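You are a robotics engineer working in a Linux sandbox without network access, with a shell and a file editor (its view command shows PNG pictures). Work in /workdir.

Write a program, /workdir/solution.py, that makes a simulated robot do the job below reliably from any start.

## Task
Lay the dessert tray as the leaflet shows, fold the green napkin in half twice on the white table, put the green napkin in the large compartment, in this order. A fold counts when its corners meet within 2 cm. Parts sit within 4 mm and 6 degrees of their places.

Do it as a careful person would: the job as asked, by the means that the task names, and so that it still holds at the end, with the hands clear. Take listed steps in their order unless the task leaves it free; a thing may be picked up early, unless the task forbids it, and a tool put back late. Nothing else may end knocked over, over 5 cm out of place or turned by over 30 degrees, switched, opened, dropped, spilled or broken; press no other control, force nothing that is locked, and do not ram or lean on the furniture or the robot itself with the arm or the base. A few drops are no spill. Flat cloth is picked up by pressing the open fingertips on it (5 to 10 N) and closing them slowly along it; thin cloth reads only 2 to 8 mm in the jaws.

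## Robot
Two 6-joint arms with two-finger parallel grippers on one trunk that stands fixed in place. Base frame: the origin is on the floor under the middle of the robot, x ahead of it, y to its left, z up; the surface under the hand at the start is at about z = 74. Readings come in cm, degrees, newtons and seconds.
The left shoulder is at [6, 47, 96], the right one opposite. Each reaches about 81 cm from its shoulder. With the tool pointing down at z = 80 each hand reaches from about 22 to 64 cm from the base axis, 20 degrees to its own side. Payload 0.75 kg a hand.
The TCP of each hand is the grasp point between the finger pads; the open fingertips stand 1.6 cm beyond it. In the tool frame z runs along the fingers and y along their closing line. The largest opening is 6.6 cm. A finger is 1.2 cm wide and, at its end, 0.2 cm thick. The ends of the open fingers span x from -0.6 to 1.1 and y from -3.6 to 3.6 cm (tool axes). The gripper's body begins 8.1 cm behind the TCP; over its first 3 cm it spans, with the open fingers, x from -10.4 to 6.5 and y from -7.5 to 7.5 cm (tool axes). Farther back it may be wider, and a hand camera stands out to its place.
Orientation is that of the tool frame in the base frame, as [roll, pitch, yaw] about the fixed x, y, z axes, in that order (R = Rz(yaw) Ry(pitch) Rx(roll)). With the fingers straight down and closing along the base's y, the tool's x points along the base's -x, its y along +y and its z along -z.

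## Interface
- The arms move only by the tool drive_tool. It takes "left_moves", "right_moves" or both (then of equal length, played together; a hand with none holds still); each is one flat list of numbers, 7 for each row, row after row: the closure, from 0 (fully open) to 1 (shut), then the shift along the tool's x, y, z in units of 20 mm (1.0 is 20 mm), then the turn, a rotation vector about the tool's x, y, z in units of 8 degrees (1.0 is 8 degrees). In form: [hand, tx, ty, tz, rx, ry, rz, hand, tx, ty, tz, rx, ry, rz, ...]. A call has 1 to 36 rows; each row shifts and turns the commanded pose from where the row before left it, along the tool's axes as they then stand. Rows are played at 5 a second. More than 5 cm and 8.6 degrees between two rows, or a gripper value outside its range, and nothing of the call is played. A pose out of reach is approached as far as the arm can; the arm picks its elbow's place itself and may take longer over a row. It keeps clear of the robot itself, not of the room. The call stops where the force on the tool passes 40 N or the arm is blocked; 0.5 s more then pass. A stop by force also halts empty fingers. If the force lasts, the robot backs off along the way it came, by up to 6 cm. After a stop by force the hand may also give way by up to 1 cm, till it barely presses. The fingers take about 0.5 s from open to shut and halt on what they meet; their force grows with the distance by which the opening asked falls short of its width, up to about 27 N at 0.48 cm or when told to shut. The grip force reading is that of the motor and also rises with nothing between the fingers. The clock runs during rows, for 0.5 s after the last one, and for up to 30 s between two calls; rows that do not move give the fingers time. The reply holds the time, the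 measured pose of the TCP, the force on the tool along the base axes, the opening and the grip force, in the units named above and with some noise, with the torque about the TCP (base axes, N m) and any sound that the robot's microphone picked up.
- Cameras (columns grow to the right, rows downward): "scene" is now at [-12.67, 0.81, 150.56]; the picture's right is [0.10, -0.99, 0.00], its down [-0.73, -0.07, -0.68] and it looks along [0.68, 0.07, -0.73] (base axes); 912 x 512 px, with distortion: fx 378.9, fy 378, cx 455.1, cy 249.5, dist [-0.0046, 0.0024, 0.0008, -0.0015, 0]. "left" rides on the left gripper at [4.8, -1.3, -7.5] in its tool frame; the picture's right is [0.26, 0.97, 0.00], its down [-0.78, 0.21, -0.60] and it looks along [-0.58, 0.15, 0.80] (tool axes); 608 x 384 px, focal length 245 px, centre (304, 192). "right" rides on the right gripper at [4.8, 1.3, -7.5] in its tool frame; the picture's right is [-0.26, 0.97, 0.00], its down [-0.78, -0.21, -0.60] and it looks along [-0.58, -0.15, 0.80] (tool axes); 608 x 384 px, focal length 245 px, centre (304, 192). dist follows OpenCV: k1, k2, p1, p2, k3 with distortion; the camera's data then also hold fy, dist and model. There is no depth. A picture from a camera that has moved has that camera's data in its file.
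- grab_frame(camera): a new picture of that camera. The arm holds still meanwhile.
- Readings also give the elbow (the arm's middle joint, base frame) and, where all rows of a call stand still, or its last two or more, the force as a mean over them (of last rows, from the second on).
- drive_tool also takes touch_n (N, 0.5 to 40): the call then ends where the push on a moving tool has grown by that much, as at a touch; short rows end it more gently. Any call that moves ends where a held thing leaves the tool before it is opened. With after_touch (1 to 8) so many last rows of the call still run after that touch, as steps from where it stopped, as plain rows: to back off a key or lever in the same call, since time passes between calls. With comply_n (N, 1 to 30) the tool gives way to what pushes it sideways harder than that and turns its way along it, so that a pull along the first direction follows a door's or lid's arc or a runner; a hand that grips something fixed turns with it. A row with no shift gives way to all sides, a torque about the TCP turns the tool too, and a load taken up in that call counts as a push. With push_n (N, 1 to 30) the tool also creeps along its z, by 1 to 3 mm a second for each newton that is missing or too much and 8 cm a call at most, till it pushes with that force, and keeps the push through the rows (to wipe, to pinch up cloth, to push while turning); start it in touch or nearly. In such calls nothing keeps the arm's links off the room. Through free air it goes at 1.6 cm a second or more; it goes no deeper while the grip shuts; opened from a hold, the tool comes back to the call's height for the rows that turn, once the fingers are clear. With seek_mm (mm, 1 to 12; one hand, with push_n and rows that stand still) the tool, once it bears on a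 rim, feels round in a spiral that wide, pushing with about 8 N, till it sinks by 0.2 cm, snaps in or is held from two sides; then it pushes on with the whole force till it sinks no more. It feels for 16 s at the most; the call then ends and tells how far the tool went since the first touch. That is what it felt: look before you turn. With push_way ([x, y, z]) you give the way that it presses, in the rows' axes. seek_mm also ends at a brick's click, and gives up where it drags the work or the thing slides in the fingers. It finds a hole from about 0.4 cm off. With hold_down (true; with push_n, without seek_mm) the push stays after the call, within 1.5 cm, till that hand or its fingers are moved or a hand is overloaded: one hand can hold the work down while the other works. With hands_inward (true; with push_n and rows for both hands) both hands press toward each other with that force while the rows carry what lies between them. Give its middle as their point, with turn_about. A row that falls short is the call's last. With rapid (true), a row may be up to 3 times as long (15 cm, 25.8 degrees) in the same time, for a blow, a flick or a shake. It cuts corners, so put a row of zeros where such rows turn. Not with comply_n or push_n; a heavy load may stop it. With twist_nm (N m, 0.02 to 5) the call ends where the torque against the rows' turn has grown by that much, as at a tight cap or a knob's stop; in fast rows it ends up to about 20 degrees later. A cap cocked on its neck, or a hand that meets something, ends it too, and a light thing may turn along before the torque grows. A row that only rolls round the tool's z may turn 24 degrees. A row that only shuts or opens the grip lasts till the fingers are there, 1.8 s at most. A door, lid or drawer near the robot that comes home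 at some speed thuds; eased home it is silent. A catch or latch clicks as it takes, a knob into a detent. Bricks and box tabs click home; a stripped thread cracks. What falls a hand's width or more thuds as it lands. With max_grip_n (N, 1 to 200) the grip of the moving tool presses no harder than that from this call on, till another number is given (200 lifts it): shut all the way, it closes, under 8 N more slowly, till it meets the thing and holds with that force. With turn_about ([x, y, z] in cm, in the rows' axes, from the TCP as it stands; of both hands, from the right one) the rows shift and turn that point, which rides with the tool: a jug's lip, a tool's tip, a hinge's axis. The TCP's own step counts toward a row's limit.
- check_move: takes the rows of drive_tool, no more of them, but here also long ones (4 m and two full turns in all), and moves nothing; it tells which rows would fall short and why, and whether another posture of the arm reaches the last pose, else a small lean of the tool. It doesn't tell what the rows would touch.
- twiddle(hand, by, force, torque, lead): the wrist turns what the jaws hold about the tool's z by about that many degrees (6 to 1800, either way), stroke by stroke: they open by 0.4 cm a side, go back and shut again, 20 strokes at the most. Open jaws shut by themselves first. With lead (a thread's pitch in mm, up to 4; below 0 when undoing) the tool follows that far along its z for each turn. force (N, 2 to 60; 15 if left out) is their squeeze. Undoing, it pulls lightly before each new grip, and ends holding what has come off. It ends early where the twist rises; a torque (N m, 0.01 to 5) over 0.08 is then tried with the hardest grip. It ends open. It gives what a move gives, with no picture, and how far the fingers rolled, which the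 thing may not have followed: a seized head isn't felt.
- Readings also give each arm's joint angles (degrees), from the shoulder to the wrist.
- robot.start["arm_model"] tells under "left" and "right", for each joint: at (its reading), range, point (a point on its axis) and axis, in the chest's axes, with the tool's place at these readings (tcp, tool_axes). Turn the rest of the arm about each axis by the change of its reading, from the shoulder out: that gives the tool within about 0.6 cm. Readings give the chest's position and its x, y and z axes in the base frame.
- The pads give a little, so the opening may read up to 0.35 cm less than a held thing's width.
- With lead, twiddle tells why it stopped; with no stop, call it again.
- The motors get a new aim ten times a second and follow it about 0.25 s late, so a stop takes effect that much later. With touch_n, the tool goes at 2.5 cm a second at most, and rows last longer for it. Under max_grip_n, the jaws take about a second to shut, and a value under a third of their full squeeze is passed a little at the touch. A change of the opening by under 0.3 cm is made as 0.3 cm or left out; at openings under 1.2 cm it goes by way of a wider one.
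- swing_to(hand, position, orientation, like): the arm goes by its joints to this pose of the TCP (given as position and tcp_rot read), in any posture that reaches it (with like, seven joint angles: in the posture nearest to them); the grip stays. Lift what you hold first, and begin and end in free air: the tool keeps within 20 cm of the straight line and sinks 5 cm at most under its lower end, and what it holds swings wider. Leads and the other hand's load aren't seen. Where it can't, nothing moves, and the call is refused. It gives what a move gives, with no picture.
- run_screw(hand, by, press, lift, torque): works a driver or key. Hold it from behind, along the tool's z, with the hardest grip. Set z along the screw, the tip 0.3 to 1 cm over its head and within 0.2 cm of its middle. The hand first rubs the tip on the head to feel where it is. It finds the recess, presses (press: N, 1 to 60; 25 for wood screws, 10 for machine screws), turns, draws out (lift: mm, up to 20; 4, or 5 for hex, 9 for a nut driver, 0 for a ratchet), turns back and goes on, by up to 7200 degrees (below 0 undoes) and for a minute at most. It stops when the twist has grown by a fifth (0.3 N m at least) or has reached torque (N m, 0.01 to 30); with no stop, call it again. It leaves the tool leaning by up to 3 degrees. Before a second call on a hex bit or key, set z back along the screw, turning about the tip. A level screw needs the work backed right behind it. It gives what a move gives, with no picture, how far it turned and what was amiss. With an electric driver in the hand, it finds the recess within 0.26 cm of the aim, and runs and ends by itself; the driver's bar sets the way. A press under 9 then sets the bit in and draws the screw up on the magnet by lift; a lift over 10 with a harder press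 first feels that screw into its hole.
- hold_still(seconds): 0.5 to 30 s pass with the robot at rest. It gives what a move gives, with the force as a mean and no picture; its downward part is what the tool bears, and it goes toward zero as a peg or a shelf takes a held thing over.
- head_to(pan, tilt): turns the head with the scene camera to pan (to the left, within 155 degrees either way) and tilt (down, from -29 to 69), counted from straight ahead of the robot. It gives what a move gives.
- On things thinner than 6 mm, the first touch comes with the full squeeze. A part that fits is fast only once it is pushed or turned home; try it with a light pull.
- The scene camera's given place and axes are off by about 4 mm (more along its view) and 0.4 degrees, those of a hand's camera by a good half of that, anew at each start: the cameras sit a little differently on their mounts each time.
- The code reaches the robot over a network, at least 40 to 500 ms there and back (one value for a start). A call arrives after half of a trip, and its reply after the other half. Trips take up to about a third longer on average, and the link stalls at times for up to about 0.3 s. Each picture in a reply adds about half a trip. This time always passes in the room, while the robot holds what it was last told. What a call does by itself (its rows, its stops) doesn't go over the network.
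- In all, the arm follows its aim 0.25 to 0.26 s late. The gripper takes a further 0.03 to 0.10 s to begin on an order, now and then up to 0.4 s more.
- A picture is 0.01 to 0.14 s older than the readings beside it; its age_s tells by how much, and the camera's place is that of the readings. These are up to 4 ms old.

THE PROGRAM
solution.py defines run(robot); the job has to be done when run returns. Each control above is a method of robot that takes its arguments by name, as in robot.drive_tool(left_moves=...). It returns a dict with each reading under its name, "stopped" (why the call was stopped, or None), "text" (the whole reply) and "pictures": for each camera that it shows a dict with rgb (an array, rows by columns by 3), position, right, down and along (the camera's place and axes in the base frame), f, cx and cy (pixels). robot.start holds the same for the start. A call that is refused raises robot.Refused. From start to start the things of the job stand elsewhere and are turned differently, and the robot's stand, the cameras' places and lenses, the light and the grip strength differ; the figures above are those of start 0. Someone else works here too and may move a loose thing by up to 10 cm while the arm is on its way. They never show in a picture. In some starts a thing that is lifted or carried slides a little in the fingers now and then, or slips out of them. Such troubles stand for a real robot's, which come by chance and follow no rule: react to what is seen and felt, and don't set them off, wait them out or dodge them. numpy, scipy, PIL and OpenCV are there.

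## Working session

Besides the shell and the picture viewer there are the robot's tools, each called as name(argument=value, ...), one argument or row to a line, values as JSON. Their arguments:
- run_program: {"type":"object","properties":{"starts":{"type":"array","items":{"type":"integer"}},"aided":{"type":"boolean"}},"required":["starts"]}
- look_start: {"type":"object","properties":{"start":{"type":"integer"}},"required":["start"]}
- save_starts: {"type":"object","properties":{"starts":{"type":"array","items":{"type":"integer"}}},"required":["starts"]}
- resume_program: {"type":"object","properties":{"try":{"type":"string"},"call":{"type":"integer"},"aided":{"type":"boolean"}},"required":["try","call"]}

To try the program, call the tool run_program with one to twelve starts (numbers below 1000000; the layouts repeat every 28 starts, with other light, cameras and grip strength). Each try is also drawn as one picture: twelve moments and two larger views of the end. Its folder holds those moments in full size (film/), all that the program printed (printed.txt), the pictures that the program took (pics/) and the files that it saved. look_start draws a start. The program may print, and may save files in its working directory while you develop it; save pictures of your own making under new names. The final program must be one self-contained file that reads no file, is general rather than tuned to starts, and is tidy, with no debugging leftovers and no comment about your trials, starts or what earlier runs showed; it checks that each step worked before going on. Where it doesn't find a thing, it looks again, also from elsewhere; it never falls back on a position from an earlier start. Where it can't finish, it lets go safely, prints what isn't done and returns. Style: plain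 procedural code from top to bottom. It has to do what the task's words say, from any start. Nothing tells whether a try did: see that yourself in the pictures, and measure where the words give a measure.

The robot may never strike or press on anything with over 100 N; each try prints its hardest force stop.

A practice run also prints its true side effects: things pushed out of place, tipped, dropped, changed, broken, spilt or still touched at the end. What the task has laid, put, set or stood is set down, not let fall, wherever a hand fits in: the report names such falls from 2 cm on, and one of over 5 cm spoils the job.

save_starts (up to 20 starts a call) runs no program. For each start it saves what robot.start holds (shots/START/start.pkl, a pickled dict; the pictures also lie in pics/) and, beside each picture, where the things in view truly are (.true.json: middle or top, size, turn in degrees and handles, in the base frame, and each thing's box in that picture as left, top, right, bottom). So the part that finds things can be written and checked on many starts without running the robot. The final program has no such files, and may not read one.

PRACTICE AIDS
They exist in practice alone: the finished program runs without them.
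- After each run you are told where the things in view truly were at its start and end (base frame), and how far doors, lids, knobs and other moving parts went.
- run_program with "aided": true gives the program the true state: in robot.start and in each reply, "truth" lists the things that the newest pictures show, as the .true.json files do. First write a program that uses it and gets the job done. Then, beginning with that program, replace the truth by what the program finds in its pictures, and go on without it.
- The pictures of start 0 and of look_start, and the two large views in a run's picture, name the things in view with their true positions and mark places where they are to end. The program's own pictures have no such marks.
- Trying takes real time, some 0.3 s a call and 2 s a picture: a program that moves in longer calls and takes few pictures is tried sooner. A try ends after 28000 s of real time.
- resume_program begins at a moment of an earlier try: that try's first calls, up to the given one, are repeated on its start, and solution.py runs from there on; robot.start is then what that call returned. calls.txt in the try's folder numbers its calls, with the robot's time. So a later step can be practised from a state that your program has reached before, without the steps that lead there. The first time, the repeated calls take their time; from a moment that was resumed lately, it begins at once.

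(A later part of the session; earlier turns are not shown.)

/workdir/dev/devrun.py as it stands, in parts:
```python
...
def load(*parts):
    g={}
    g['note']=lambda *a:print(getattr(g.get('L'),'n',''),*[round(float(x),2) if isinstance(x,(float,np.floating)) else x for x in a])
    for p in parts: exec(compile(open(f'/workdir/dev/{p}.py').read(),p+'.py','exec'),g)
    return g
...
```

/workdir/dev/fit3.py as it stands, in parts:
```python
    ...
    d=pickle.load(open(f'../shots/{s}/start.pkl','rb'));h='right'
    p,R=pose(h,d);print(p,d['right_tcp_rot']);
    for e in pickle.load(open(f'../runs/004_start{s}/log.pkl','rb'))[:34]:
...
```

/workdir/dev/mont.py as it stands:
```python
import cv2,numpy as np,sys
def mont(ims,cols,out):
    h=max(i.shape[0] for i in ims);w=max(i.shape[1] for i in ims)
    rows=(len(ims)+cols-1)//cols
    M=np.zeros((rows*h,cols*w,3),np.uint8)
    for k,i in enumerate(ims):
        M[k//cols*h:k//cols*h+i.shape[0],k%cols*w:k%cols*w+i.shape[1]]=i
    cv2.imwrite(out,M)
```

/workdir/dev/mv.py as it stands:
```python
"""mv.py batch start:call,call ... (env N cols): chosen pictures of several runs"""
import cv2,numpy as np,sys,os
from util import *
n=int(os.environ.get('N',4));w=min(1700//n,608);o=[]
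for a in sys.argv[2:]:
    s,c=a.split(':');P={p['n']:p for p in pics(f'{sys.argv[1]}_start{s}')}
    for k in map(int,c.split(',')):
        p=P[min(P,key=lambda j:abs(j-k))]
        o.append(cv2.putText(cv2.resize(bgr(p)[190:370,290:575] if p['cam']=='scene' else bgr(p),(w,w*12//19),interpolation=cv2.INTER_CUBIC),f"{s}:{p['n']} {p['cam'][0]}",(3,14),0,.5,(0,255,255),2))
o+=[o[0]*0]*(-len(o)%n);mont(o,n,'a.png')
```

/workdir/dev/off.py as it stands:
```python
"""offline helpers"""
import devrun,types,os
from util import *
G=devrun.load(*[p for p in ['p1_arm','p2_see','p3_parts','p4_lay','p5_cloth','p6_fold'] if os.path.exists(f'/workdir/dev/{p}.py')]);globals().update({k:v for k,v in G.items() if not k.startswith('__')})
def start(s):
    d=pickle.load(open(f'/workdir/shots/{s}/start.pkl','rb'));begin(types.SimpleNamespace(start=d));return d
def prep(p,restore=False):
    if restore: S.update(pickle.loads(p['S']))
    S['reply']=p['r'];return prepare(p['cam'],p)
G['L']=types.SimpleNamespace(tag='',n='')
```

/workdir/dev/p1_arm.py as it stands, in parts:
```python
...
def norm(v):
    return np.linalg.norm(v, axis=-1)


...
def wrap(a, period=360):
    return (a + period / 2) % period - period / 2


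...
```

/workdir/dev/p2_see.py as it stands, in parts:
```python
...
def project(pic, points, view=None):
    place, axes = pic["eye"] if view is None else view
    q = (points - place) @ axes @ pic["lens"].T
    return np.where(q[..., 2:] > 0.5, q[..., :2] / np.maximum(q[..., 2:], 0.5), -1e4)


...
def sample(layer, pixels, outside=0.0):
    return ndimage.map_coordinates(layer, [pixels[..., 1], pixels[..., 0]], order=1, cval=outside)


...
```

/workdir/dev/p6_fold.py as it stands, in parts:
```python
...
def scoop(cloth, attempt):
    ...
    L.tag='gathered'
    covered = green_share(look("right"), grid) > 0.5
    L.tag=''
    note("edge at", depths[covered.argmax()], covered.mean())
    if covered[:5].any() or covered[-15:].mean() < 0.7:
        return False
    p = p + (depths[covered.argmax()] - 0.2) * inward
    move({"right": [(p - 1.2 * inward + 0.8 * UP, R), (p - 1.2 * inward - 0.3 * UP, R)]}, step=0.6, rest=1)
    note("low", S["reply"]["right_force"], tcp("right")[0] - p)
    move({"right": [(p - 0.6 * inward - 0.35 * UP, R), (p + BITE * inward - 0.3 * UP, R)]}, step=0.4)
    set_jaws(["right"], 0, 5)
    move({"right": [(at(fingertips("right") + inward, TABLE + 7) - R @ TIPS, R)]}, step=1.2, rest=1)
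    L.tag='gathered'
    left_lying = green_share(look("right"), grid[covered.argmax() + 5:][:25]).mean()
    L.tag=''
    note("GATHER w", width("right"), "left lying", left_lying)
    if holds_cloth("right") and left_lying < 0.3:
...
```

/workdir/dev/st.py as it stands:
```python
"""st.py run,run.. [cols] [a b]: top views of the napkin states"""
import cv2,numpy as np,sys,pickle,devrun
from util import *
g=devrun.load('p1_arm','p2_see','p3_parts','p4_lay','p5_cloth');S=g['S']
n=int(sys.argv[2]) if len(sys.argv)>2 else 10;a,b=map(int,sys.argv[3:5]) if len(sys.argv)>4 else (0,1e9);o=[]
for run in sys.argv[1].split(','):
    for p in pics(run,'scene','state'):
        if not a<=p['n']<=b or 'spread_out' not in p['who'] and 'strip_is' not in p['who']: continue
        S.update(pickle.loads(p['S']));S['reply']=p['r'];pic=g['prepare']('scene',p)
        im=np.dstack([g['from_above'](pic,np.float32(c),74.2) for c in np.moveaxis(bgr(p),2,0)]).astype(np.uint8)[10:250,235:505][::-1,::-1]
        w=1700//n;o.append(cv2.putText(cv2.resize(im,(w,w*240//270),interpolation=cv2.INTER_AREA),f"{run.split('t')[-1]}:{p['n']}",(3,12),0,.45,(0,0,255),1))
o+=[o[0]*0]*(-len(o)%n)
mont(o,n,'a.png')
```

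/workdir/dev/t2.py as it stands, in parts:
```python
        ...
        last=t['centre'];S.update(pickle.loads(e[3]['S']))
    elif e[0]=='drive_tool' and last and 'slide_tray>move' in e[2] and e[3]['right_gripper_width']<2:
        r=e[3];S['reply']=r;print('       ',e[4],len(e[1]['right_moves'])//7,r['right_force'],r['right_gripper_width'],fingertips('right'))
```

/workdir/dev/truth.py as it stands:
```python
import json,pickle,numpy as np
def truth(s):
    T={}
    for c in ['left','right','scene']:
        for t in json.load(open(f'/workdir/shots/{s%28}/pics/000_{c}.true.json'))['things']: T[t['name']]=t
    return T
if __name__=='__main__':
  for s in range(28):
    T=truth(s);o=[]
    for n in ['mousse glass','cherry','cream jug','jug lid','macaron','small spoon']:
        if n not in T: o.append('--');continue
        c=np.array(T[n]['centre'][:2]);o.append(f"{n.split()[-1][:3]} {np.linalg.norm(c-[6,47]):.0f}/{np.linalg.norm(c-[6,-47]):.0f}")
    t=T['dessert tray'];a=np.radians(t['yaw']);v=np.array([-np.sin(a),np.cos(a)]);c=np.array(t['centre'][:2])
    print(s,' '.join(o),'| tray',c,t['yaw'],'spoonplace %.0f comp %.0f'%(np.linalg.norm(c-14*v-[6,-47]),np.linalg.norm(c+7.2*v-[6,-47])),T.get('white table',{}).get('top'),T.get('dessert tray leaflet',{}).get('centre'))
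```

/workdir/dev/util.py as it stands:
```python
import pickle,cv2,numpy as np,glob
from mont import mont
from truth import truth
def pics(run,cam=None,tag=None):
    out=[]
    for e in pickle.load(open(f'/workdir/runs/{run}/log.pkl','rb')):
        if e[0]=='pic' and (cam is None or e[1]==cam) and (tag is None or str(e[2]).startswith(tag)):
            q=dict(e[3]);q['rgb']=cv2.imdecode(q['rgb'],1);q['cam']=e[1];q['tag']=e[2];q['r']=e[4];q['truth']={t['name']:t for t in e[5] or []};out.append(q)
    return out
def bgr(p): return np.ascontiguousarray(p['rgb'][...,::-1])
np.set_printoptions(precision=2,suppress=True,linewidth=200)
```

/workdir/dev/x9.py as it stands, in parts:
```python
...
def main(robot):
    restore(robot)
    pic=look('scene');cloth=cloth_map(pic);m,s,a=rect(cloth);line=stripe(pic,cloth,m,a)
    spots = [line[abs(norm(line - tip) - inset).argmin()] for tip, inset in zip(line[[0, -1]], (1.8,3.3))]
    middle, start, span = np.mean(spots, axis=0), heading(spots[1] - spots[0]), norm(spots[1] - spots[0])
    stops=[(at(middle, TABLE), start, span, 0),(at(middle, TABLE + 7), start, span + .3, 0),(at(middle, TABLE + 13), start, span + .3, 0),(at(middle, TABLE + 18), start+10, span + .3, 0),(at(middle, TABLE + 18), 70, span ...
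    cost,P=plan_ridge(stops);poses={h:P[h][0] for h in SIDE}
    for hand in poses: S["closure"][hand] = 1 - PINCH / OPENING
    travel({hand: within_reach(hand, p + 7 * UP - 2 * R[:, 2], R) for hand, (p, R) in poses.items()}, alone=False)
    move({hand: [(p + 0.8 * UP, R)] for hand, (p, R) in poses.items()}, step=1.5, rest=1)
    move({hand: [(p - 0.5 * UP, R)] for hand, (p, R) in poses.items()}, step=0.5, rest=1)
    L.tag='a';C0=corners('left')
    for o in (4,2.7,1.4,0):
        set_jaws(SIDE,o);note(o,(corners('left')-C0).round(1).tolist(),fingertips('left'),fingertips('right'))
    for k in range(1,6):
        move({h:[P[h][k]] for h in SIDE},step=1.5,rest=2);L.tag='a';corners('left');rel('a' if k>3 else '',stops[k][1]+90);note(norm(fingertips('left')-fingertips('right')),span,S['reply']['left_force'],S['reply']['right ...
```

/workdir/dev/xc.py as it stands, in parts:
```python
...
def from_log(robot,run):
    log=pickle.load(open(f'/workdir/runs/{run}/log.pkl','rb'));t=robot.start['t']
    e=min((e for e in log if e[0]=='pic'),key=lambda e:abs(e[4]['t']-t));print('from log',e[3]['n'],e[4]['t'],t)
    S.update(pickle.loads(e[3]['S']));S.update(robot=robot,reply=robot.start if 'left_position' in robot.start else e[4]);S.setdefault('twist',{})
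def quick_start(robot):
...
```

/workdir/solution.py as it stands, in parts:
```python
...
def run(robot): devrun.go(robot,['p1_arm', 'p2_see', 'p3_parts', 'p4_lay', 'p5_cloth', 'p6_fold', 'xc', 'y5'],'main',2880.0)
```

```bash
cd /workdir/dev; cat > q1.py <<'E'
from off import *
import sys
for s in (0,7,12,13,17,27,23,11,10,4,19):
    for p in pics(f'059_start{s}','scene','state'):
        if 'spread_out' not in p['who']: continue
        t=[t for t in p['truth'] if 'napkin' in t['name'] and 'own_corners' in t] if isinstance(p['truth'],list) else [p['truth'][NAPKIN]]
        t=t[0]
        if t['lies_open']<0.66: continue
        C=np.array(t['own_corners']);m=C.mean(0)
        print(s,p['n'],t['lies_open'],' '.join(('N' if c[0]<m[0] else 'F')+('L' if c[1]>m[1] else 'R')+'%.1f'%(c[2]-74) for c in C),norm(C-np.roll(C,-1,0)).round(1))
E
python q1.py; python - <<'E'
import os;os.chdir('/workdir/dev')
import sys;sys.path.insert(0,'.')
from util import *
print([(p['n'],p['cam'][0]) for p in pics('059_start12',None,'above')])
E
```

```text
0 106 0.68 NR3.1 FR0.1 FL0.2 NL0.1 [24.3 29.3 21.4 29.3]
0 159 0.66 FR0.6 FL0.3 NL0.4 NR0.1 [24.9 21.8 32.5 20. ]
0 174 0.88 NR0.1 NL1.2 FL0.7 FR0.1 [32.  25.8 33.3 26.3]
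7 105 0.8 NR0.1 FR1.4 FL0.1 NL0.2 [21.6 27.3 25.3 32.9]
7 232 0.8 FL0.1 FR0.1 NR0.5 NL0.1 [29.3 24.5 32.4 26.1]
7 246 0.85 NL0.1 NR0.1 FR0.2 FL0.2 [30.1 23.  32.8 25.6]
12 83 0.68 NR0.1 FR1.4 FL0.2 NL0.1 [14.4 30.6 22.  33.1]
12 98 0.81 FR0.9 NR2.0 NL0.1 FL0.1 [22.  32.9 22.  30.4]
12 113 0.81 NR0.3 FR0.1 FL0.1 NL0.1 [19.1 31.2 26.6 32.5]
12 127 0.83 FR0.3 NR1.4 NL0.1 FL0.6 [23.4 32.6 22.3 31.8]
12 183 0.75 FR0.6 NR1.0 NL0.1 FL0.8 [19.5 32.5 20.6 31.4]
12 198 0.83 NR0.1 FR0.1 FL0.1 NL0.2 [21.8 31.6 25.1 32.7]
12 213 0.78 FR0.5 NR0.8 NL0.1 FL0.2 [21.3 33.2 21.5 32. ]
12 250 0.71 FR2.8 FL2.2 NL0.1 NR2.3 [28.1 15.3 31.6 20.4]
12 265 0.82 NR0.5 NL2.2 FL0.1 FR2.0 [31.7 25.1 30.2 22.1]
13 94 0.75 FL0.1 FR0.1 NR0.1 NL0.1 [32.9 13.2 33.4 25.8]
13 108 0.85 NL0.1 NR0.1 FR0.1 FL0.2 [33.4 25.2 32.1 25.4]
13 135 0.8 NL0.1 NR0.1 FR0.1 FL0.2 [32.8 21.7 32.5 24.9]
13 149 0.79 FL0.1 FR0.2 NR0.1 NL0.1 [33.  22.1 33.  21.9]
17 125 0.77 NR1.8 FR0.2 FL0.1 NL0.1 [26.6 23.5 27.  26.4]
17 139 0.72 FR2.8 NR0.6 NL0.1 FL0.2 [19.5 26.8 23.1 25.2]
17 154 0.79 NR1.3 FR0.2 FL0.2 NL0.1 [25.5 23.8 26.9 32.5]
17 191 0.72 FL0.2 FR0.2 NR0.1 NL0.1 [28.5 21.6 33.1 21.7]
17 205 0.89 NL0.1 NR0.1 FR0.7 FL0.3 [31.2 23.9 33.1 26.9]
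17 229 0.86 NL0.1 NR0.1 FR0.5 FL0.3 [30.7 22.1 32.8 26.4]
27 82 0.7 NR0.1 FR0.5 FL0.1 NL0.1 [18.4 28.9 25.3 30.4]
27 96 0.83 FR0.4 NR0.5 NL0.1 FL0.2 [23.1 33.5 23.9 33.1]
27 285 0.74 FR1.0 NR1.1 NL0.1 FL0.2 [19.1 29.6 22.9 32.4]
27 299 0.84 NR0.4 FR1.6 FL0.1 NL0.1 [23.8 29.6 25.1 33. ]
23 81 0.71 FL0.5 NL0.1 NR0.1 FR1.1 [22.4 32.9 17.5 26.5]
23 96 0.9 NL0.2 FL0.5 FR0.4 NR0.1 [26.5 33.  26.2 33.2]
23 135 0.87 NL0.2 FL0.6 FR0.2 NR0.1 [26.3 32.9 24.3 33. ]
23 157 0.83 NL0.2 FL0.5 FR0.2 NR0.1 [26.  33.  21.1 33.3]
23 172 0.84 FL0.1 NL0.1 NR0.1 FR0.2 [22.9 33.4 24.3 32.3]
23 207 0.71 FL0.8 NL0.1 NR0.1 FR0.3 [20.6 33.  17.7 31.8]
23 222 0.87 NL0.2 FL0.5 FR0.6 NR0.2 [26.  32.9 26.1 33.5]
23 262 0.78 NL0.1 FL0.8 FR0.2 NR0.2 [20.9 32.8 23.7 33. ]
23 277 0.84 FL0.8 NL0.1 NR0.1 FR0.3 [23.1 33.6 23.2 32.9]
23 316 0.7 FL1.2 NL0.1 NR0.1 FR0.6 [19.5 33.5 17.2 32.1]
23 331 0.88 NL0.3 FL0.2 FR0.1 NR0.1 [24.4 32.1 27.  33.5]
11 151 0.8 NR0.1 FR1.5 FL0.1 NL0.4 [21.5 28.9 25.5 33. ]
11 165 0.85 FR0.4 NR0.1 NL0.1 FL0.2 [24.7 33.3 23.4 32.9]
10 173 0.69 NR0.3 FR0.2 FL0.6 NL0.1 [12.2 32.1 21.9 32.4]
10 187 0.82 FR0.5 NR0.1 NL0.9 FL0.3 [21.6 32.8 24.3 30.8]
10 201 0.81 NR0.4 FR0.2 FL0.8 NL0.1 [21.6 31.9 22.3 33.2]
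10 259 0.71 NR0.6 FR0.4 FL0.9 NL0.1 [16.7 32.2 21.4 32.9]
10 274 0.81 FR0.2 NR0.1 NL0.9 FL0.3 [19.4 30.9 24.7 32.5]
10 289 0.82 NR0.4 FR0.1 FL1.1 NL0.1 [23.  30.1 20.7 31.6]
10 334 0.71 NR0.4 FR0.5 FL1.6 NL0.1 [18.1 29.9 17.4 31.4]
10 348 0.89 FR0.8 NR0.1 NL1.4 FL0.2 [26.2 31.3 26.5 33.1]
4 239 0.67 FR0.9 NR0.1 NL0.1 FL0.1 [20.1 28.4 21.9 19.1]
4 330 0.79 NR0.3 FR2.6 FL0.3 NL0.1 [23.1 29.3 24.6 33.7]
19 334 0.83 FR1.0 FL0.2 NL0.3 NR1.5 [31.4 24.  31.  22.9]
[(48, 'l'), (58, 'r'), (71, 'l'), (85, 'l'), (86, 'r'), (100, 'l'), (101, 'r'), (115, 'l'), (116, 'r'), (129, 'l'), (130, 'r'), (185, 'l'), (186, 'r'), (200, 'l'), (201, 'r'), (215, 'l'), (225, 'r'), (238, 'l'), (252, 'l'), (253, 'r'), (267, 'l'), (268, 'r')]
```

```bash
cd /workdir/dev; N=4 python mv.py 059 12:101,116,201,252 10:189,276,203,261 23:174,224,279,209
```

```text
(no output)
```

View /workdir/dev/a.png

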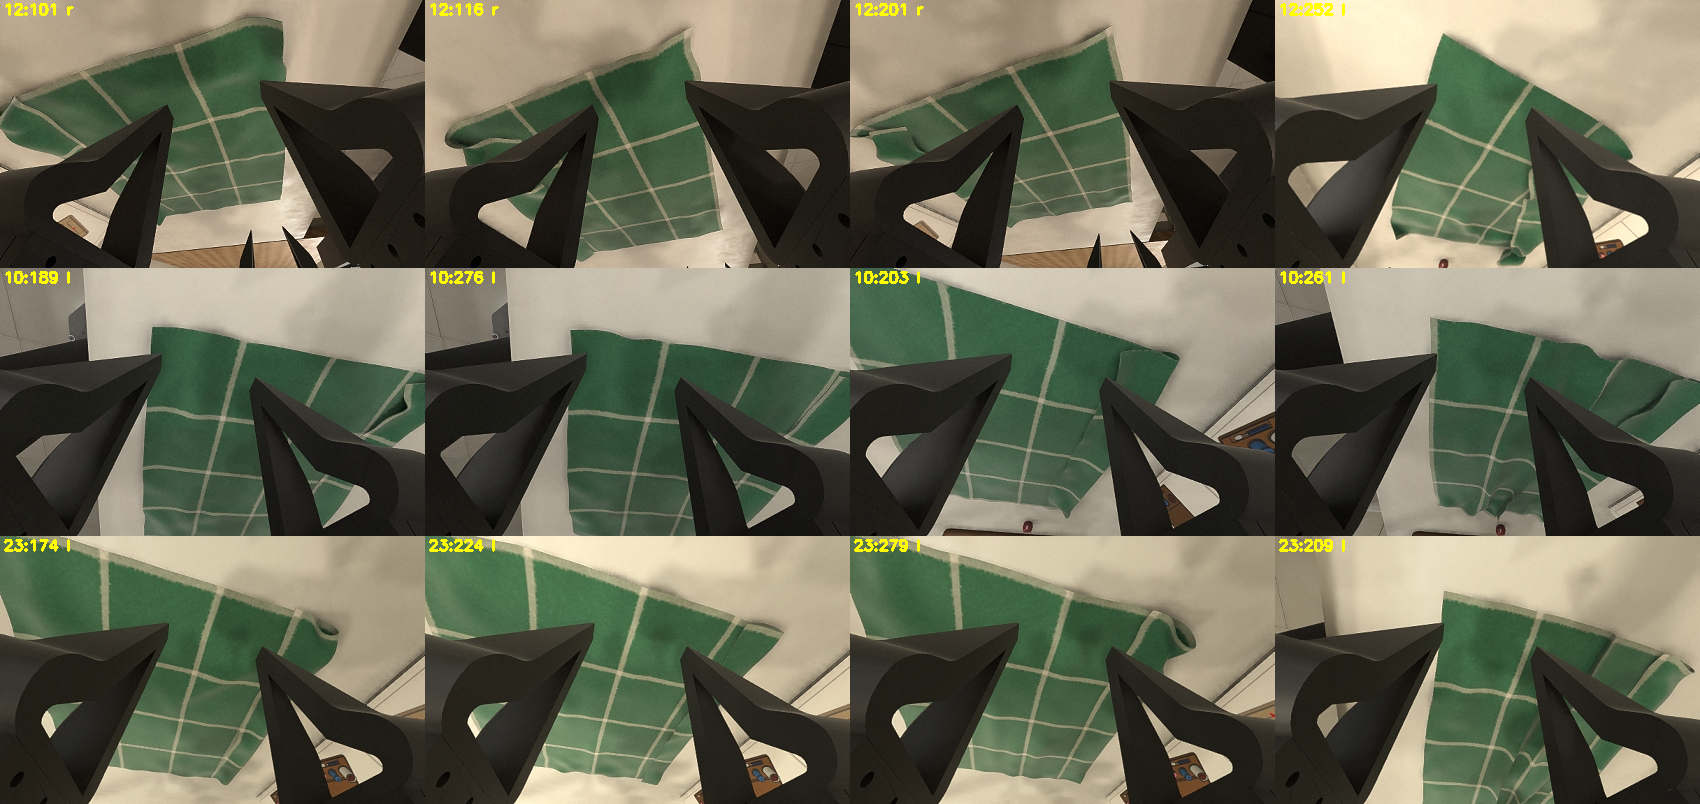

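```bash
cd /workdir/dev; python st.py 059_start4,059_start19,059_start5,059_start11 10; python - <<'E'
from util import *
p=pics('059_start13','scene','square')[0]
print([t for t in p['truth'] if 'napkin' in t['name']] if isinstance(p['truth'],list) else p['truth']['green napkin'])
E
grep -E 'STOP|SHORT' ../runs/059_start{5,4,19,11}/out.txt | cut -c1-220 | head -30
```

```text
{'name': 'green napkin', 'centre': [42.9, 3.6, 74.4], 'corners': [[34.7, -3.2, 75.6], [50.3, -5.2, 74.4], [52.0, 11.5, 74.5], [35.1, 12.6, 74.0]], 'top_z': 77.2, 'own_corners': [[49.2, -5.3, 74.4], [49.4, -4.6, 74.3], [50.3, -5.2, 74.4], [49.9, -4.4, 74.3]], 'lies_open': 0.26}
../runs/059_start5/out.txt:  STOP 5 quick_start>grip>set_jaws>drive stopped in row 1 (left hand): the force on the tool passed its limit at 40 N (the readings are from after the stop); the commanded pose is now the mea
../runs/059_start5/out.txt:  SHORT 8 main>quick_start>set_jaws>drive left hand : row 1 (row 1: the arm is stretched; short by 0.0 cm and 3.0 degrees)
../runs/059_start5/out.txt:  STOP 9 quick_start>move>follow>drive stopped in row 25 (left hand): the force on the tool passed its limit at 40 N (the readings are from after the stop); the commanded pose is now the me
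../runs/059_start5/out.txt:  STOP 127 guide>move>follow>drive stopped in row 8 (left hand): the force on the tool passed its limit at 40 N (the readings are from after the stop) (hand on the other arm); the comma
../runs/059_start5/out.txt:  STOP 129 guide>move>follow>drive stopped in row 21 (left hand): the force on the tool passed its limit at 40 N (the readings are from after the stop); the commanded pose is now the me
../runs/059_start5/out.txt:  SHORT 134 guide>move>follow>drive right hand : row 18 (row 18: the arm would meet the other arm; short by 1.1 cm and 0.0 degrees)
../runs/059_start5/out.txt:  SHORT 136 let_go>move>follow>drive left hand : row 1 (row 1: the arm would meet the other arm; short by 2.4 cm and 1.0 degrees)
../runs/059_start5/out.txt:  STOP 137 park>move>follow>drive stopped in row 3 (left hand): the force on the tool passed its limit at 40 N (the readings are from after the stop); the commanded pose is now the mea
../runs/059_start5/out.txt:  SHORT 137 park>move>follow>drive left hand : row 2 (row 2: the arm would meet the other arm; short by 2.7 cm and 0.0 degrees)
../runs/059_start4/out.txt:  STOP 271 take_corners>pinch>set_jaws>drive stopped in row 3 (right hand): the held thing left the tool; the commanded pose is now the measured one
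../runs/059_start19/out.txt:  STOP 153 lift>move>follow>drive stopped in row 3 (left hand): the held thing left the tool; the commanded pose is now the measured one
../runs/059_start11/out.txt:  STOP 16 quick_start>grip>set_jaws>drive stopped in row 1 (left hand): the held thing left the tool; the commanded pose is now the measured one
```

View /workdir/dev/a.png

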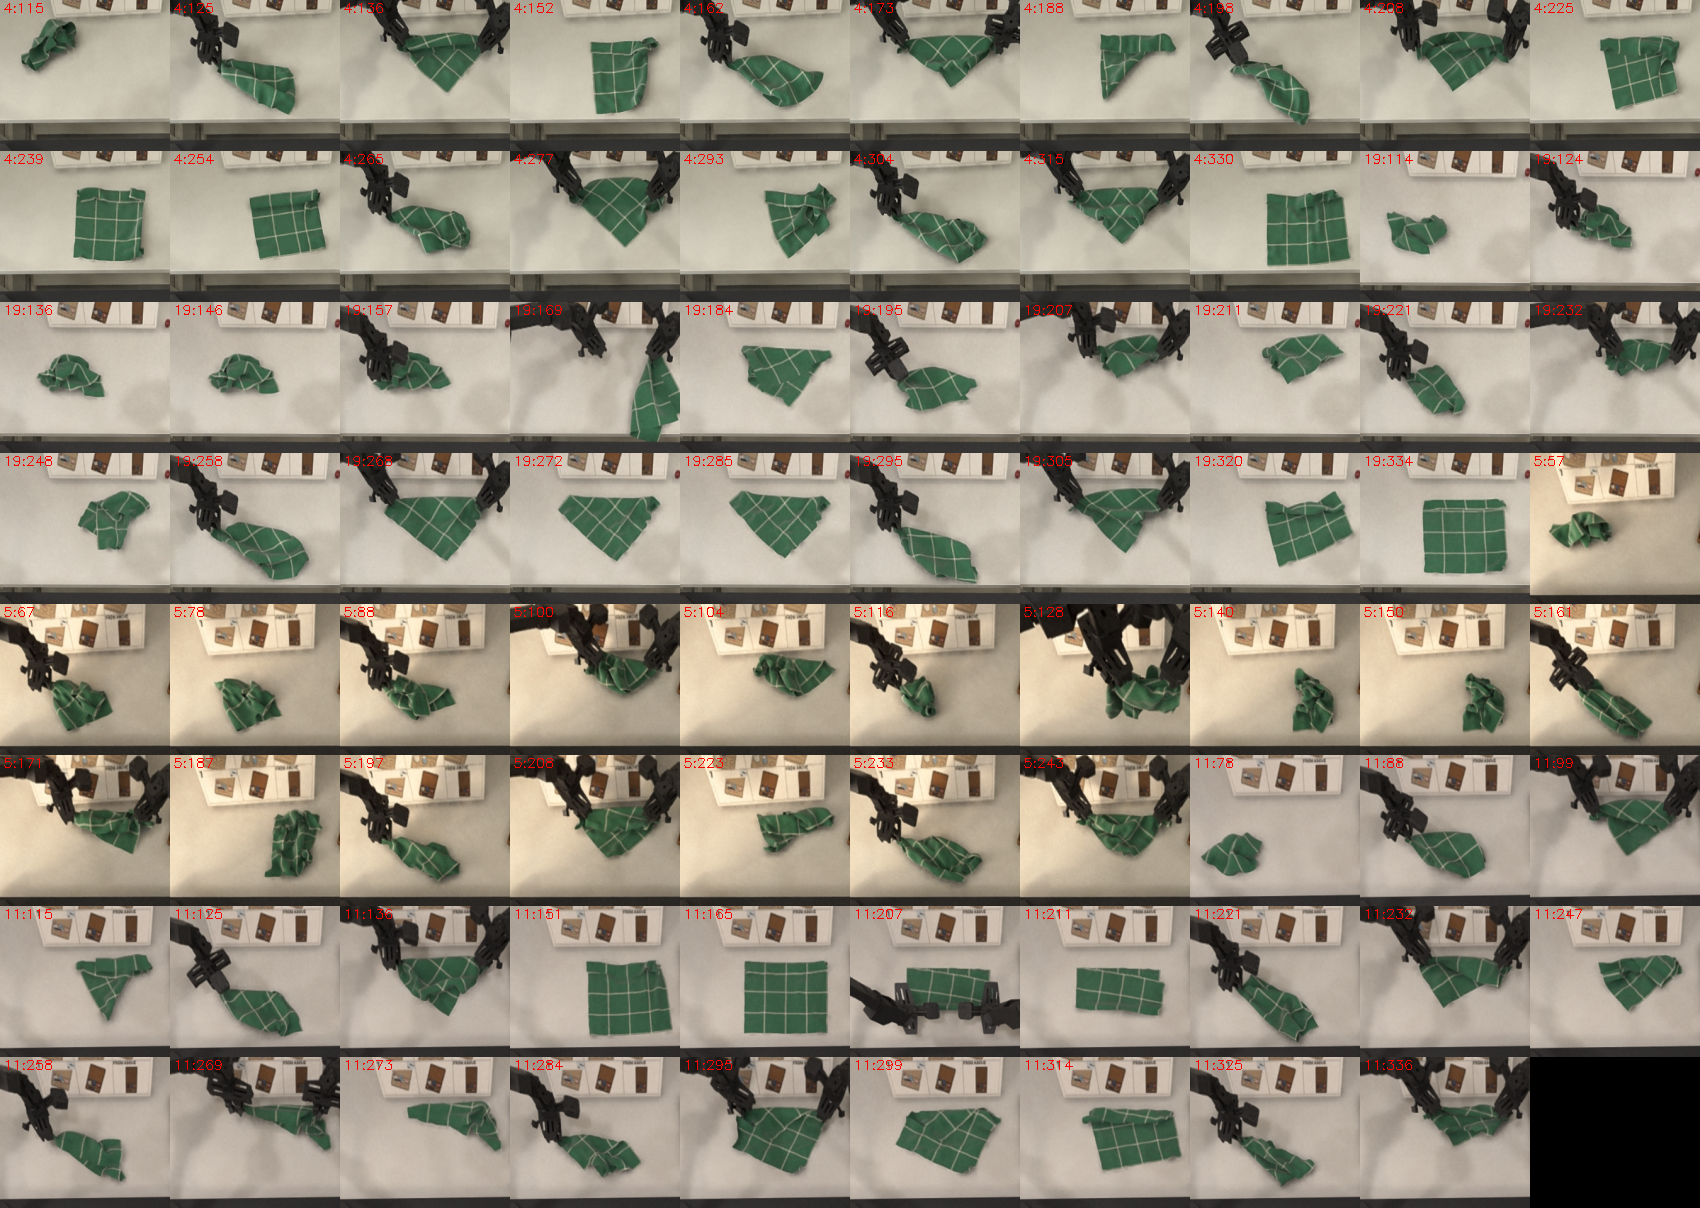

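```bash
cd /workdir/dev; cat > q2.py <<'E'
from off import *
import sys
for s in (0,7,12,13,17,27,23,11,10,4,19,5):
    log=pickle.load(open(f'/workdir/runs/059_start{s}/log.pkl','rb'));cur=[];o=[]
    for e in log:
        if e[0]=='pic':
            if e[2]=='state':
                t=[t for t in e[5] if t['name']==NAPKIN][0]
                if cur and e[4]['left_gripper_width']>3:
                    r=cur[-1];d=np.subtract(r['left_position'],r['right_position']);f=np.subtract(r['right_force'],r['left_force'])[1]/2
                    o.append('%s%.0f/%.0fN>%.2f'%('S' if abs(wrap(r['right_tcp_rot'][2]+90))>20 else 'p',norm(d),f,t['lies_open']))
                elif cur:
                    r=cur[-1];d=np.subtract(r['left_position'],r['right_position']);f=np.subtract(r['right_force'],r['left_force'])[1]/2
                    o.append('(B%.0f/%.0fN)'%(norm(d),f))
                cur=[]
        elif 'left_position' in e[3]:
            r=e[3]
            if min(r['left_position'][2],r['right_position'][2])>104 and max(r['left_gripper_width'],r['right_gripper_width'])<2: cur.append(r)
    print(s,*o)
E
python q2.py; sed -n '/^def drive/,/^def settle/p' p1_arm.py
```

```text
0 (B31/-0N) S23/2N>0.68 p28/1N>0.63 (B35/3N) p21/1N>0.66 p29/1N>0.88
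7 (B35/5N) S28/2N>0.80 (B33/1N) S27/1N>0.80 p31/1N>0.85
12 (B32/3N) S27/1N>0.68 p30/1N>0.81 p30/3N>0.81 p30/7N>0.83 p30/3N>0.83 p30/7N>0.78 (B35/1N) S23/2N>0.71 p30/2N>0.82
13 (B37/0N) p28/4N>0.75 p30/-4N>0.85 p30/0N>0.79 (B24/0N) (B28/2N) S23/4N>0.54
17 (B21/3N) p21/3N>0.57 p26/1N>0.77 p28/2N>0.72 p27/4N>0.79 (B36/1N) S27/5N>0.72 p30/-0N>0.89
27 (B32/1N) S26/1N>0.70 p29/0N>0.83 (B30/2N) S28/3N>0.33 (B31/-0N) S22/4N>0.36 (B35/2N) S23/1N>0.36 (B36/2N) S26/4N>0.74 p27/4N>0.84
23 (B31/1N) S24/4N>0.71 p30/2N>0.90 p29/3N>0.84 p30/1N>0.87 p29/3N>0.84 p30/2N>0.88
11 (B31/-0N) S24/-2N>0.33 (B33/-0N) S25/5N>0.80 p30/1N>0.85 (B31/-0N) S29/5N>0.37 (B28/5N) (B31/1N) p29/2N>0.64 (B27/4N)
10 (B32/1N) S25/2N>0.52 (B34/1N) S22/2N>0.33 (B30/2N) S26/1N>0.69 p29/12N>0.82 p30/3N>0.81 p30/1N>0.81 p29/9N>0.82 p30/6N>0.89
4 (B33/4N) S25/2N>0.54 (B37/4N) S25/4N>0.32 (B34/3N) p28/1N>0.61 p26/8N>0.67 p26/7N>0.57 (B32/0N) S23/6N>0.44 (B36/5N) S26/-0N>0.79
19 (B22/2N) S30/4N>0.45 (B27/1N) (B24/1N) S16/0N>0.33 (B36/-0N) (B34/2N) S25/0N>0.57 p30/-3N>0.83
5 (B22/-0N) (B14/-9N) (B26/1N) S13/-0N>0.37 (B26/-0N) S22/1N>0.26 (B30/2N)
def drive(rows, **options):
    """Play rows for one or both hands; returns why the robot stopped, or None."""
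    for first in range(0, len(next(iter(rows.values()))), 36):
        moves = {hand + "_moves": [float(v) for row in rows[hand][first:first + 36] for v in row]
                 for hand in rows}
        S["reply"] = S["robot"].drive_tool(**moves, **options)
        if S["reply"]["stopped"] or "out of reach" in S["reply"]["text"]:
            for hand in rows:
                S["lead"][hand] = np.zeros(6)
            return S["reply"]["stopped"] or "out of reach"
    return None


def command_for(q, lead):
    """The command under which the soft joints rest at q, each having last moved in the sense of lead."""
    fore = np.sin(np.radians(q[1] + q[2]))
    load = 0.37 * np.sin(np.radians(q[1] + 11)) + 0.36 * fore
    friction = np.array([0.13, 0.52 + 0.9 * load, 0.35, 0.12, 0.15, 0.18])
    return q + lead * friction - np.array([0, 1.9 * load, 0.4 * fore, 0, 0, 0])


def follow(paths, rest=0, spread=1, **options):
    """Take each hand through its list of poses, with at least spread rows from one to the next."""
    commands = {}
    for hand, poses in paths.items():
        q, lead = read_joints(hand), S["lead"][hand]
        commands[hand] = [command_for(q, lead)]
        for p, R in poses:
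            goal = joints_for(hand, p, R)
            wrist = q[3:] if abs(goal[3]) > 135 else q[3:] + wrap(goal[3:] - q[3:])
            goal = np.clip(np.r_[goal[:3], wrist], *JOINT_RANGES)
            moving = abs(goal - q) > [0.05, 0.07, 0.08, 0.15, 0.15, 0.3]
            lead, q = np.where(moving, np.sign(goal - q), lead), np.where(moving, goal, q)
            commands[hand].append(command_for(q, lead))
        S["lead"][hand] = lead
    rows = {hand: [] for hand in paths}
    for k in range(len(next(iter(paths.values())))):
        for pieces in itertools.count(spread):
            new = {}
            for hand in paths:
                poses = [forward(hand, q) for q in np.linspace(*commands[hand][k:k + 2], pieces + 1)]
                new[hand] = [np.r_[S["closure"][hand], R0.T @ (p1 - p0) / 2, turn_of(R0.T @ R1) / 8]
                             for (p0, R0), (p1, R1) in zip(poses, poses[1:])]
            if all(norm(row[1:4]) < 2.45 and norm(row[4:]) < 1.06 for hand in new for row in new[hand]):
                break
        for hand in paths:
            rows[hand] += new[hand]
    for hand in paths:
        rows[hand] += [[S["closure"][hand], 0, 0, 0, 0, 0, 0]] * rest
    return drive(rows, **options)


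def move(goals, step=3.0, rest=0, **options):
    """Take each hand along straight lines through its waypoints, in step with the other hand."""
    paths = {hand: [tcp(hand)] for hand in goals}
    for k in range(len(next(iter(goals.values())))):
        legs = {hand: (goals[hand][k][0] - paths[hand][-1][0],
                       turn_of(paths[hand][-1][1].T @ goals[hand][k][1])) for hand in goals}
        n = int(np.ceil(max(max(norm(shift) / step, norm(turn) / 7.5, 0.5) for shift, turn in legs.values())))
        for hand, (shift, turn) in legs.items():
            p, R = paths[hand][-1]
            paths[hand] += [(p + shift * i / n, R @ rot_vec(turn * i / n)) for i in range(1, n + 1)]
    return follow({hand: path[1:] for hand, path in paths.items()}, rest, **options)


def settle(hand, goal, axis=None, point=(0, 0, 0), within=0.06, press=0.65):
```

```bash
cd /workdir/runs; for d in 052_start0 058_start10 059_start{7,12,13,0,17}; do echo $d; grep -E 'GOAL|SWUNG|BORDER' $d/out.txt | grep -B1 -A4 GOAL | head -6 | grep -v '^--' | sed -e 's/, /,/g' | cut -c1-170; done; cd ../dev; N=4 python mv.py 059 7:137,139,143,146 13:189,191,194 12:306
```

```text
052_start0
18 BORDER [-0.6 -0.6] [-1. -1.]
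41 GOAL [50.14 -4.37] [[50.0,-4.7],[50.6,-4.6],[49.7,28.6],[49.6,28.5]]
44 SWUNG [-0.5 -0.6] miss [0.13 0.46] seen [49.81 -4.07] [[49.9,-4.6],[50.3,-4.8],[50.5,-4.7],[50.4,-3.9]]
058_start10
567 BORDER [-0.6 -0.6] [-1. -1.]
590 GOAL [51.71 -4.82] [[51.5,-4.6],[51.9,-4.8],[51.4,28.6],[51.8,28.7]]
593 SWUNG [-0.5 -0.6] miss [-0.02  0.57] seen [51.53 -4.64] [[51.4,-4.4],[51.7,-4.7],[51.5,-4.8],[51.4,-4.2]]
595 SWUNG [-0.52 -0.01] miss [0.23 0.14] seen [51.27 -4.21] [[51.4,-4.4],[51.7,-4.7],[50.9,-4.7],[51.3,-3.9]]
059_start7
108 BORDER [-0.6 -0.6] [-1. -1.]
134 GOAL [51.11 -4.33] [[50.0,-4.3],[51.0,-3.9],[50.8,29.4],[50.9,28.9]]
137 SWUNG [-0.5 -0.6] miss [-0.82  1.61] seen [51.73 -5.19] [[49.9,-4.3],[50.6,-4.4],[50.2,-6.9],[51.0,-4.8]]
139 SWUNG [-1.32  1.51] miss [0.52 1.78] seen [50.39 -5.36] [[49.5,-4.4],[50.1,-4.5],[48.7,-7.0],[49.6,-5.2]]
141 SWUNG [-0.81  2.5 ] miss [0.08 2.11] seen [50.83 -5.69] [[49.3,-4.4],[50.0,-4.6],[48.3,-7.0],[49.1,-5.3]]
143 SWUNG [-0.72  2.5 ] miss [1.53 1.1 ] seen [49.38 -4.68] [[49.2,-4.4],[49.9,-4.6],[47.4,-6.4],[48.4,-4.7]]
059_start12
268 BORDER [-0.6 -0.6] [-1. -1.]
298 GOAL [51.   -4.15] [[50.7,-5.2],[51.1,27.7],[51.2,28.8],[51.1,-3.5]]
301 SWUNG [-0.5 -0.6] miss [-0.51  0.92] seen [51.31 -4.32] [[50.6,-5.1],[51.1,-3.5],[51.4,-5.7],[50.6,-4.4]]
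303 SWUNG [-1.01  0.62] miss [-0.    0.38] seen [50.8  -3.79] [[50.6,-5.1],[50.5,-3.4],[50.0,-5.4],[50.7,-4.4]]
059_start13
152 BORDER [0.6 0.6] [1. 1.]
186 GOAL [50.16 -4.27] [[51.9,28.7],[50.2,-4.3],[50.9,-5.1],[51.8,28.4]]
189 SWUNG [-0.5  0.6] miss [-1.42  0.21] seen [51.39 -3.73] [[51.4,-4.8],[50.0,-4.3],[50.9,-4.9],[51.8,-3.6]]
191 SWUNG [-1.92  1.67] miss [-0.11  0.68] seen [50.07 -4.2 ] [[49.3,-5.3],[49.4,-4.6],[50.3,-5.2],[50.0,-4.4]]
059_start0
177 BORDER [-0.6 -0.6] [-1. -1.]
206 GOAL [51.14 -3.88] [[49.2,-4.9],[50.4,27.5],[51.4,29.2],[51.8,-4.0]]
209 SWUNG [-0.5 -0.6] miss [-0.73 -0.04] seen [51.67 -3.09] [[49.2,-5.3],[51.0,-2.3],[51.3,-6.1],[51.6,-4.2]]
211 SWUNG [-1.23 -0.2 ] miss [0.93 0.25] seen [50.01 -3.39] [[49.3,-5.3],[49.5,-2.9],[50.2,-6.5],[51.6,-4.2]]
213 SWUNG [-0.3 -0.5] miss [0.35 0.08] seen [50.59 -3.21] [[49.3,-5.3],[49.6,-2.8],[50.4,-6.3],[51.6,-4.2]]
059_start17
232 BORDER [-0.6  0.6] [-1.  1.]
256 GOAL [50.59 -4.24] [[51.0,28.8],[48.1,-2.1],[50.0,-4.4],[51.3,28.5]]
259 SWUNG [-0.5  0.6] miss [-1.49  0.27] seen [51.88 -3.75] [[51.4,-3.6],[47.9,-2.1],[50.0,-4.5],[51.0,-2.5]]
261 SWUNG [-1.99  1.76] miss [ nan 1.01] seen [ nan -4.5] [[49.2,-4.6],[47.9,-2.2],[49.8,-4.6],[48.7,-3.7]]
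```

View /workdir/dev/a.png

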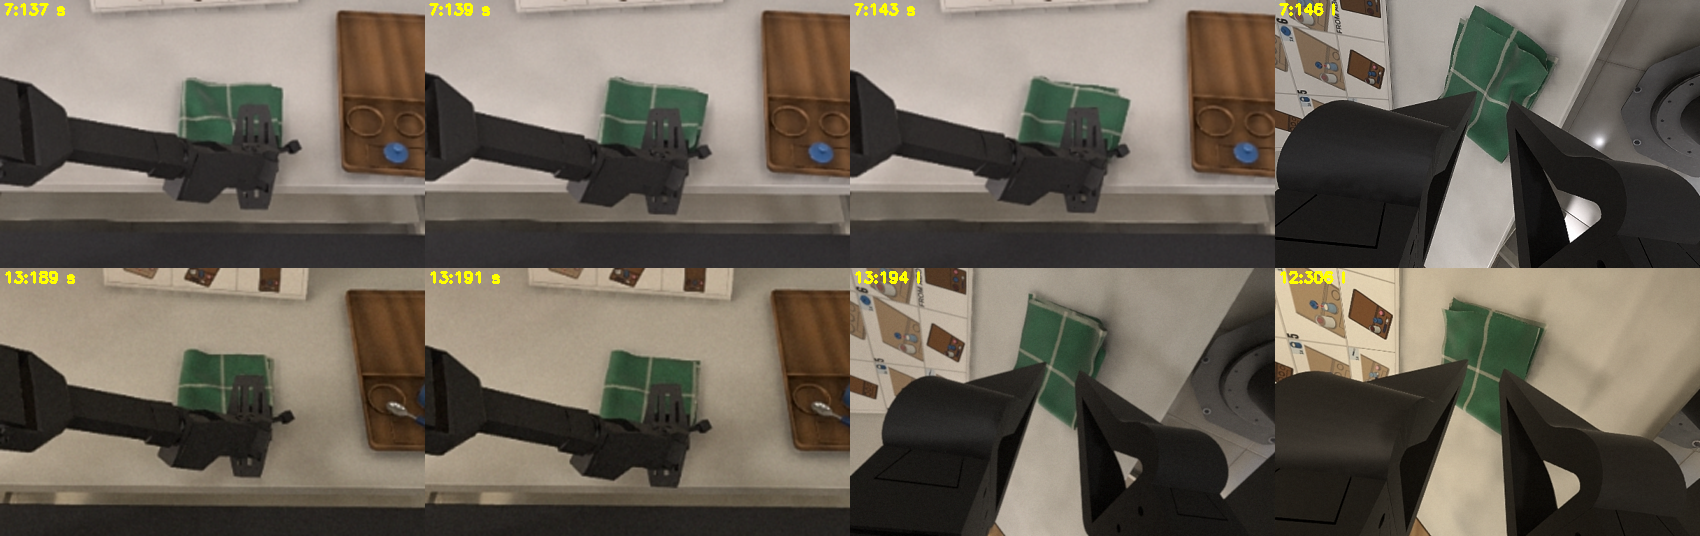

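```bash
cd /workdir/runs; grep -E 'GATHER' 059_start*/out.txt | cut -c1-100; cd ../dev; python - <<'E'
from util import *
import subprocess
a=[]
for s in (0,7,13,12,17,23):
    P=[p['n'] for p in pics(f'059_start{s}','right','gathered')]
    if len(P)>1: a.append(f"{s}:"+','.join(map(str,([P[0]] if s==13 else [])+P[1::2])))
print(a);subprocess.run(['python','mv.py','059']+a)
E
```

```text
059_start0/out.txt:229 GATHER w 0.24 left lying 0.0
059_start12/out.txt:319 GATHER w 0.29 left lying 0.0
059_start13/out.txt:207 GATHER w 0.18 left lying 0.04
059_start17/out.txt:277 GATHER w 0.48 left lying 0.0
059_start23/out.txt:382 GATHER w 0.36 left lying 0.0
059_start7/out.txt:159 GATHER w 0.2 left lying 0.0
['0:229', '7:159', '13:202,207', '12:319', '17:277', '23:382']
```

View /workdir/dev/a.png

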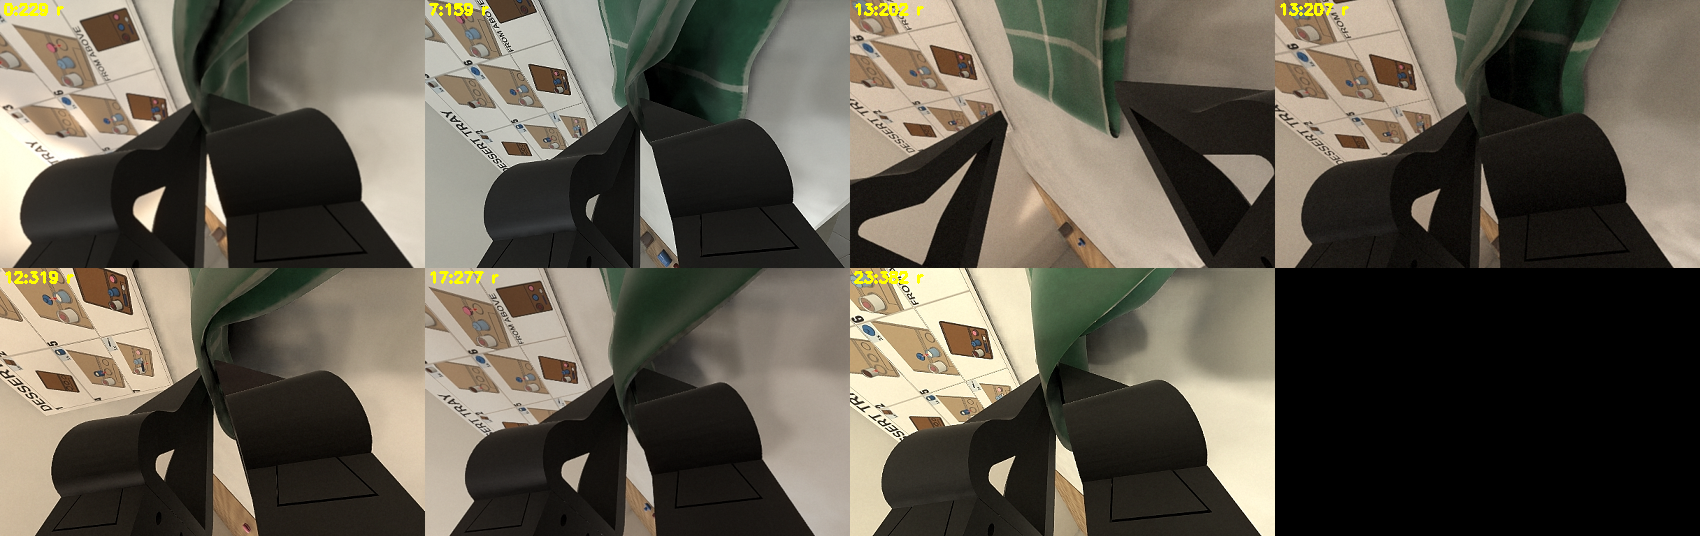

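```bash
cd /workdir/runs; grep -E 'INSIDE' 059_start*/out.txt | cut -c1-100; cd ../dev; sed -n '/^def prepare/,/^def look/p' p2_see.py; cat > q3.py <<'E'
from off import *
for s,n in ((0,229),(7,159),(13,207),(12,319),(17,277),(23,382)):
    p=[p for p in pics(f'059_start{s}','right','gathered') if p['n']==n][0];pic=prep(p,True);t=G['fingertips']('right')
    o=[]
    for d in (-4,-3,-2,-1,0):
        pl=at(t,74.3)+np.array([[d,y,0] for y in np.linspace(-7,0,15)]);px=project(pic,pl)
        o.append('%.2f/%.1f'%((sample(pic['green'],px)>0.1).mean(),sample(pic['fingers'],px,1).mean()))
    print(s,*o)
E
python q3.py
```

```text
059_start0/out.txt:251 INSIDE [-10.7  -7. ] [ 6.17 11.87]
059_start0/out.txt:259 INSIDE [-9.14 -9.04] [8.22 8.39]
059_start13/out.txt:229 INSIDE [-19.85  -7.1 ] [ 6.65 12.15]
059_start23/out.txt:404 INSIDE [ -7.51 -11.71] [10.11  5.71]
059_start7/out.txt:181 INSIDE [-20.26  -8.95] [ 8.16 14.52]
def prepare(camera, shot):
    """A picture without distortion and colour cast, in which the table's brightness is about 1."""
    lens = np.array([[shot["f"], 0, shot["cx"] - 0.5], [0, shot.get("fy", shot["f"]), shot["cy"] - 0.5],
                     [0, 0, 1]])
    rgb = np.asarray(shot["rgb"], np.float32)
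    if shot.get("dist") is not None:
        maps = cv2.initUndistortRectifyMap(lens, np.array(shot["dist"], float), None, lens,
                                           rgb.shape[1::-1], cv2.CV_32FC1)
        rgb = np.clip(cv2.remap(rgb, *maps, cv2.INTER_CUBIC, borderMode=cv2.BORDER_REPLICATE), 0, 255)
    rgb = cv2.GaussianBlur(rgb, (0, 0), 0.7)
    some = rgb[::4, ::4].reshape(-1, 3)
    pale = some[(some.min(1) > 0.62 * some.max(1)) & (some[:, 1] > 80) & (some.max(1) < 250)]
    if len(pale) > 300:
        S["white"][camera] = np.median(pale[pale[:, 1] >= np.median(pale[:, 1])], axis=0)
    rgb = rgb / S["white"][camera]
    red, green, blue = np.moveaxis(np.log(rgb + 0.06), 2, 0)
    pic = {"camera": camera, "lens": lens, "rgb": rgb, "light": rgb @ np.float32([0.3, 0.6, 0.1]),
           "warm": red - blue, "rosy": red + blue - 2 * green, "green": green - np.maximum(red, blue - 0.1),
           "given": (np.array(shot["position"], float), given_axes(shot))}
    pic["vivid"], pic["hue"] = cv2.cartToPolar(pic["warm"], pic["rosy"], angleInDegrees=True)
    pic["wood"] = ((pic["warm"] > 0.2) & (green - blue > 0.07) & (pic["light"] < 0.45 + pic["warm"])).astype(np.float32)
    pic["fingers"] = np.zeros(rgb.shape[:2], np.float32)
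    if camera in SIDE:
        offset, turn = S["mount"][camera]
        R = pic["given"][1] @ turn.T
        pic["joints"], pic["gap"] = inverse(camera, pic["given"][0] - R @ offset, R), width(camera)
        for side in (-1, 1):
            (a, a2), (b, b2) = project(pic, finger_edges(pic, side), mount(camera, S["error"][camera]))
            wedge = np.int32([a + 900 * unit(a2 - a), a, b, b + 900 * unit(b2 - b)])
            cv2.fillPoly(pic["fingers"], [wedge], 1.0)
            cv2.line(pic["fingers"], np.int32(a + 165 * unit(a2 - a)).tolist(), wedge[0].tolist(), 1.0, 60)
        pic["fingers"] = cv2.dilate(pic["fingers"], np.ones((5, 5)))
    pic["eye"] = eye(pic, S["error"][camera])
    return pic


def look(camera):
0 0.00/0.5 0.00/0.5 0.00/0.5 0.00/0.5 0.07/0.5
7 0.00/0.5 0.27/0.5 0.53/0.5 0.53/0.5 0.53/0.5
13 0.00/0.5 0.20/0.5 0.53/0.5 0.47/0.5 0.53/0.5
12 0.00/0.5 0.00/0.5 0.07/0.5 0.20/0.5 0.27/0.5
17 0.00/0.4 0.07/0.4 0.20/0.4 0.33/0.4 0.40/0.4
23 0.00/0.5 0.00/0.5 0.13/0.5 0.33/0.5 0.33/0.5
```

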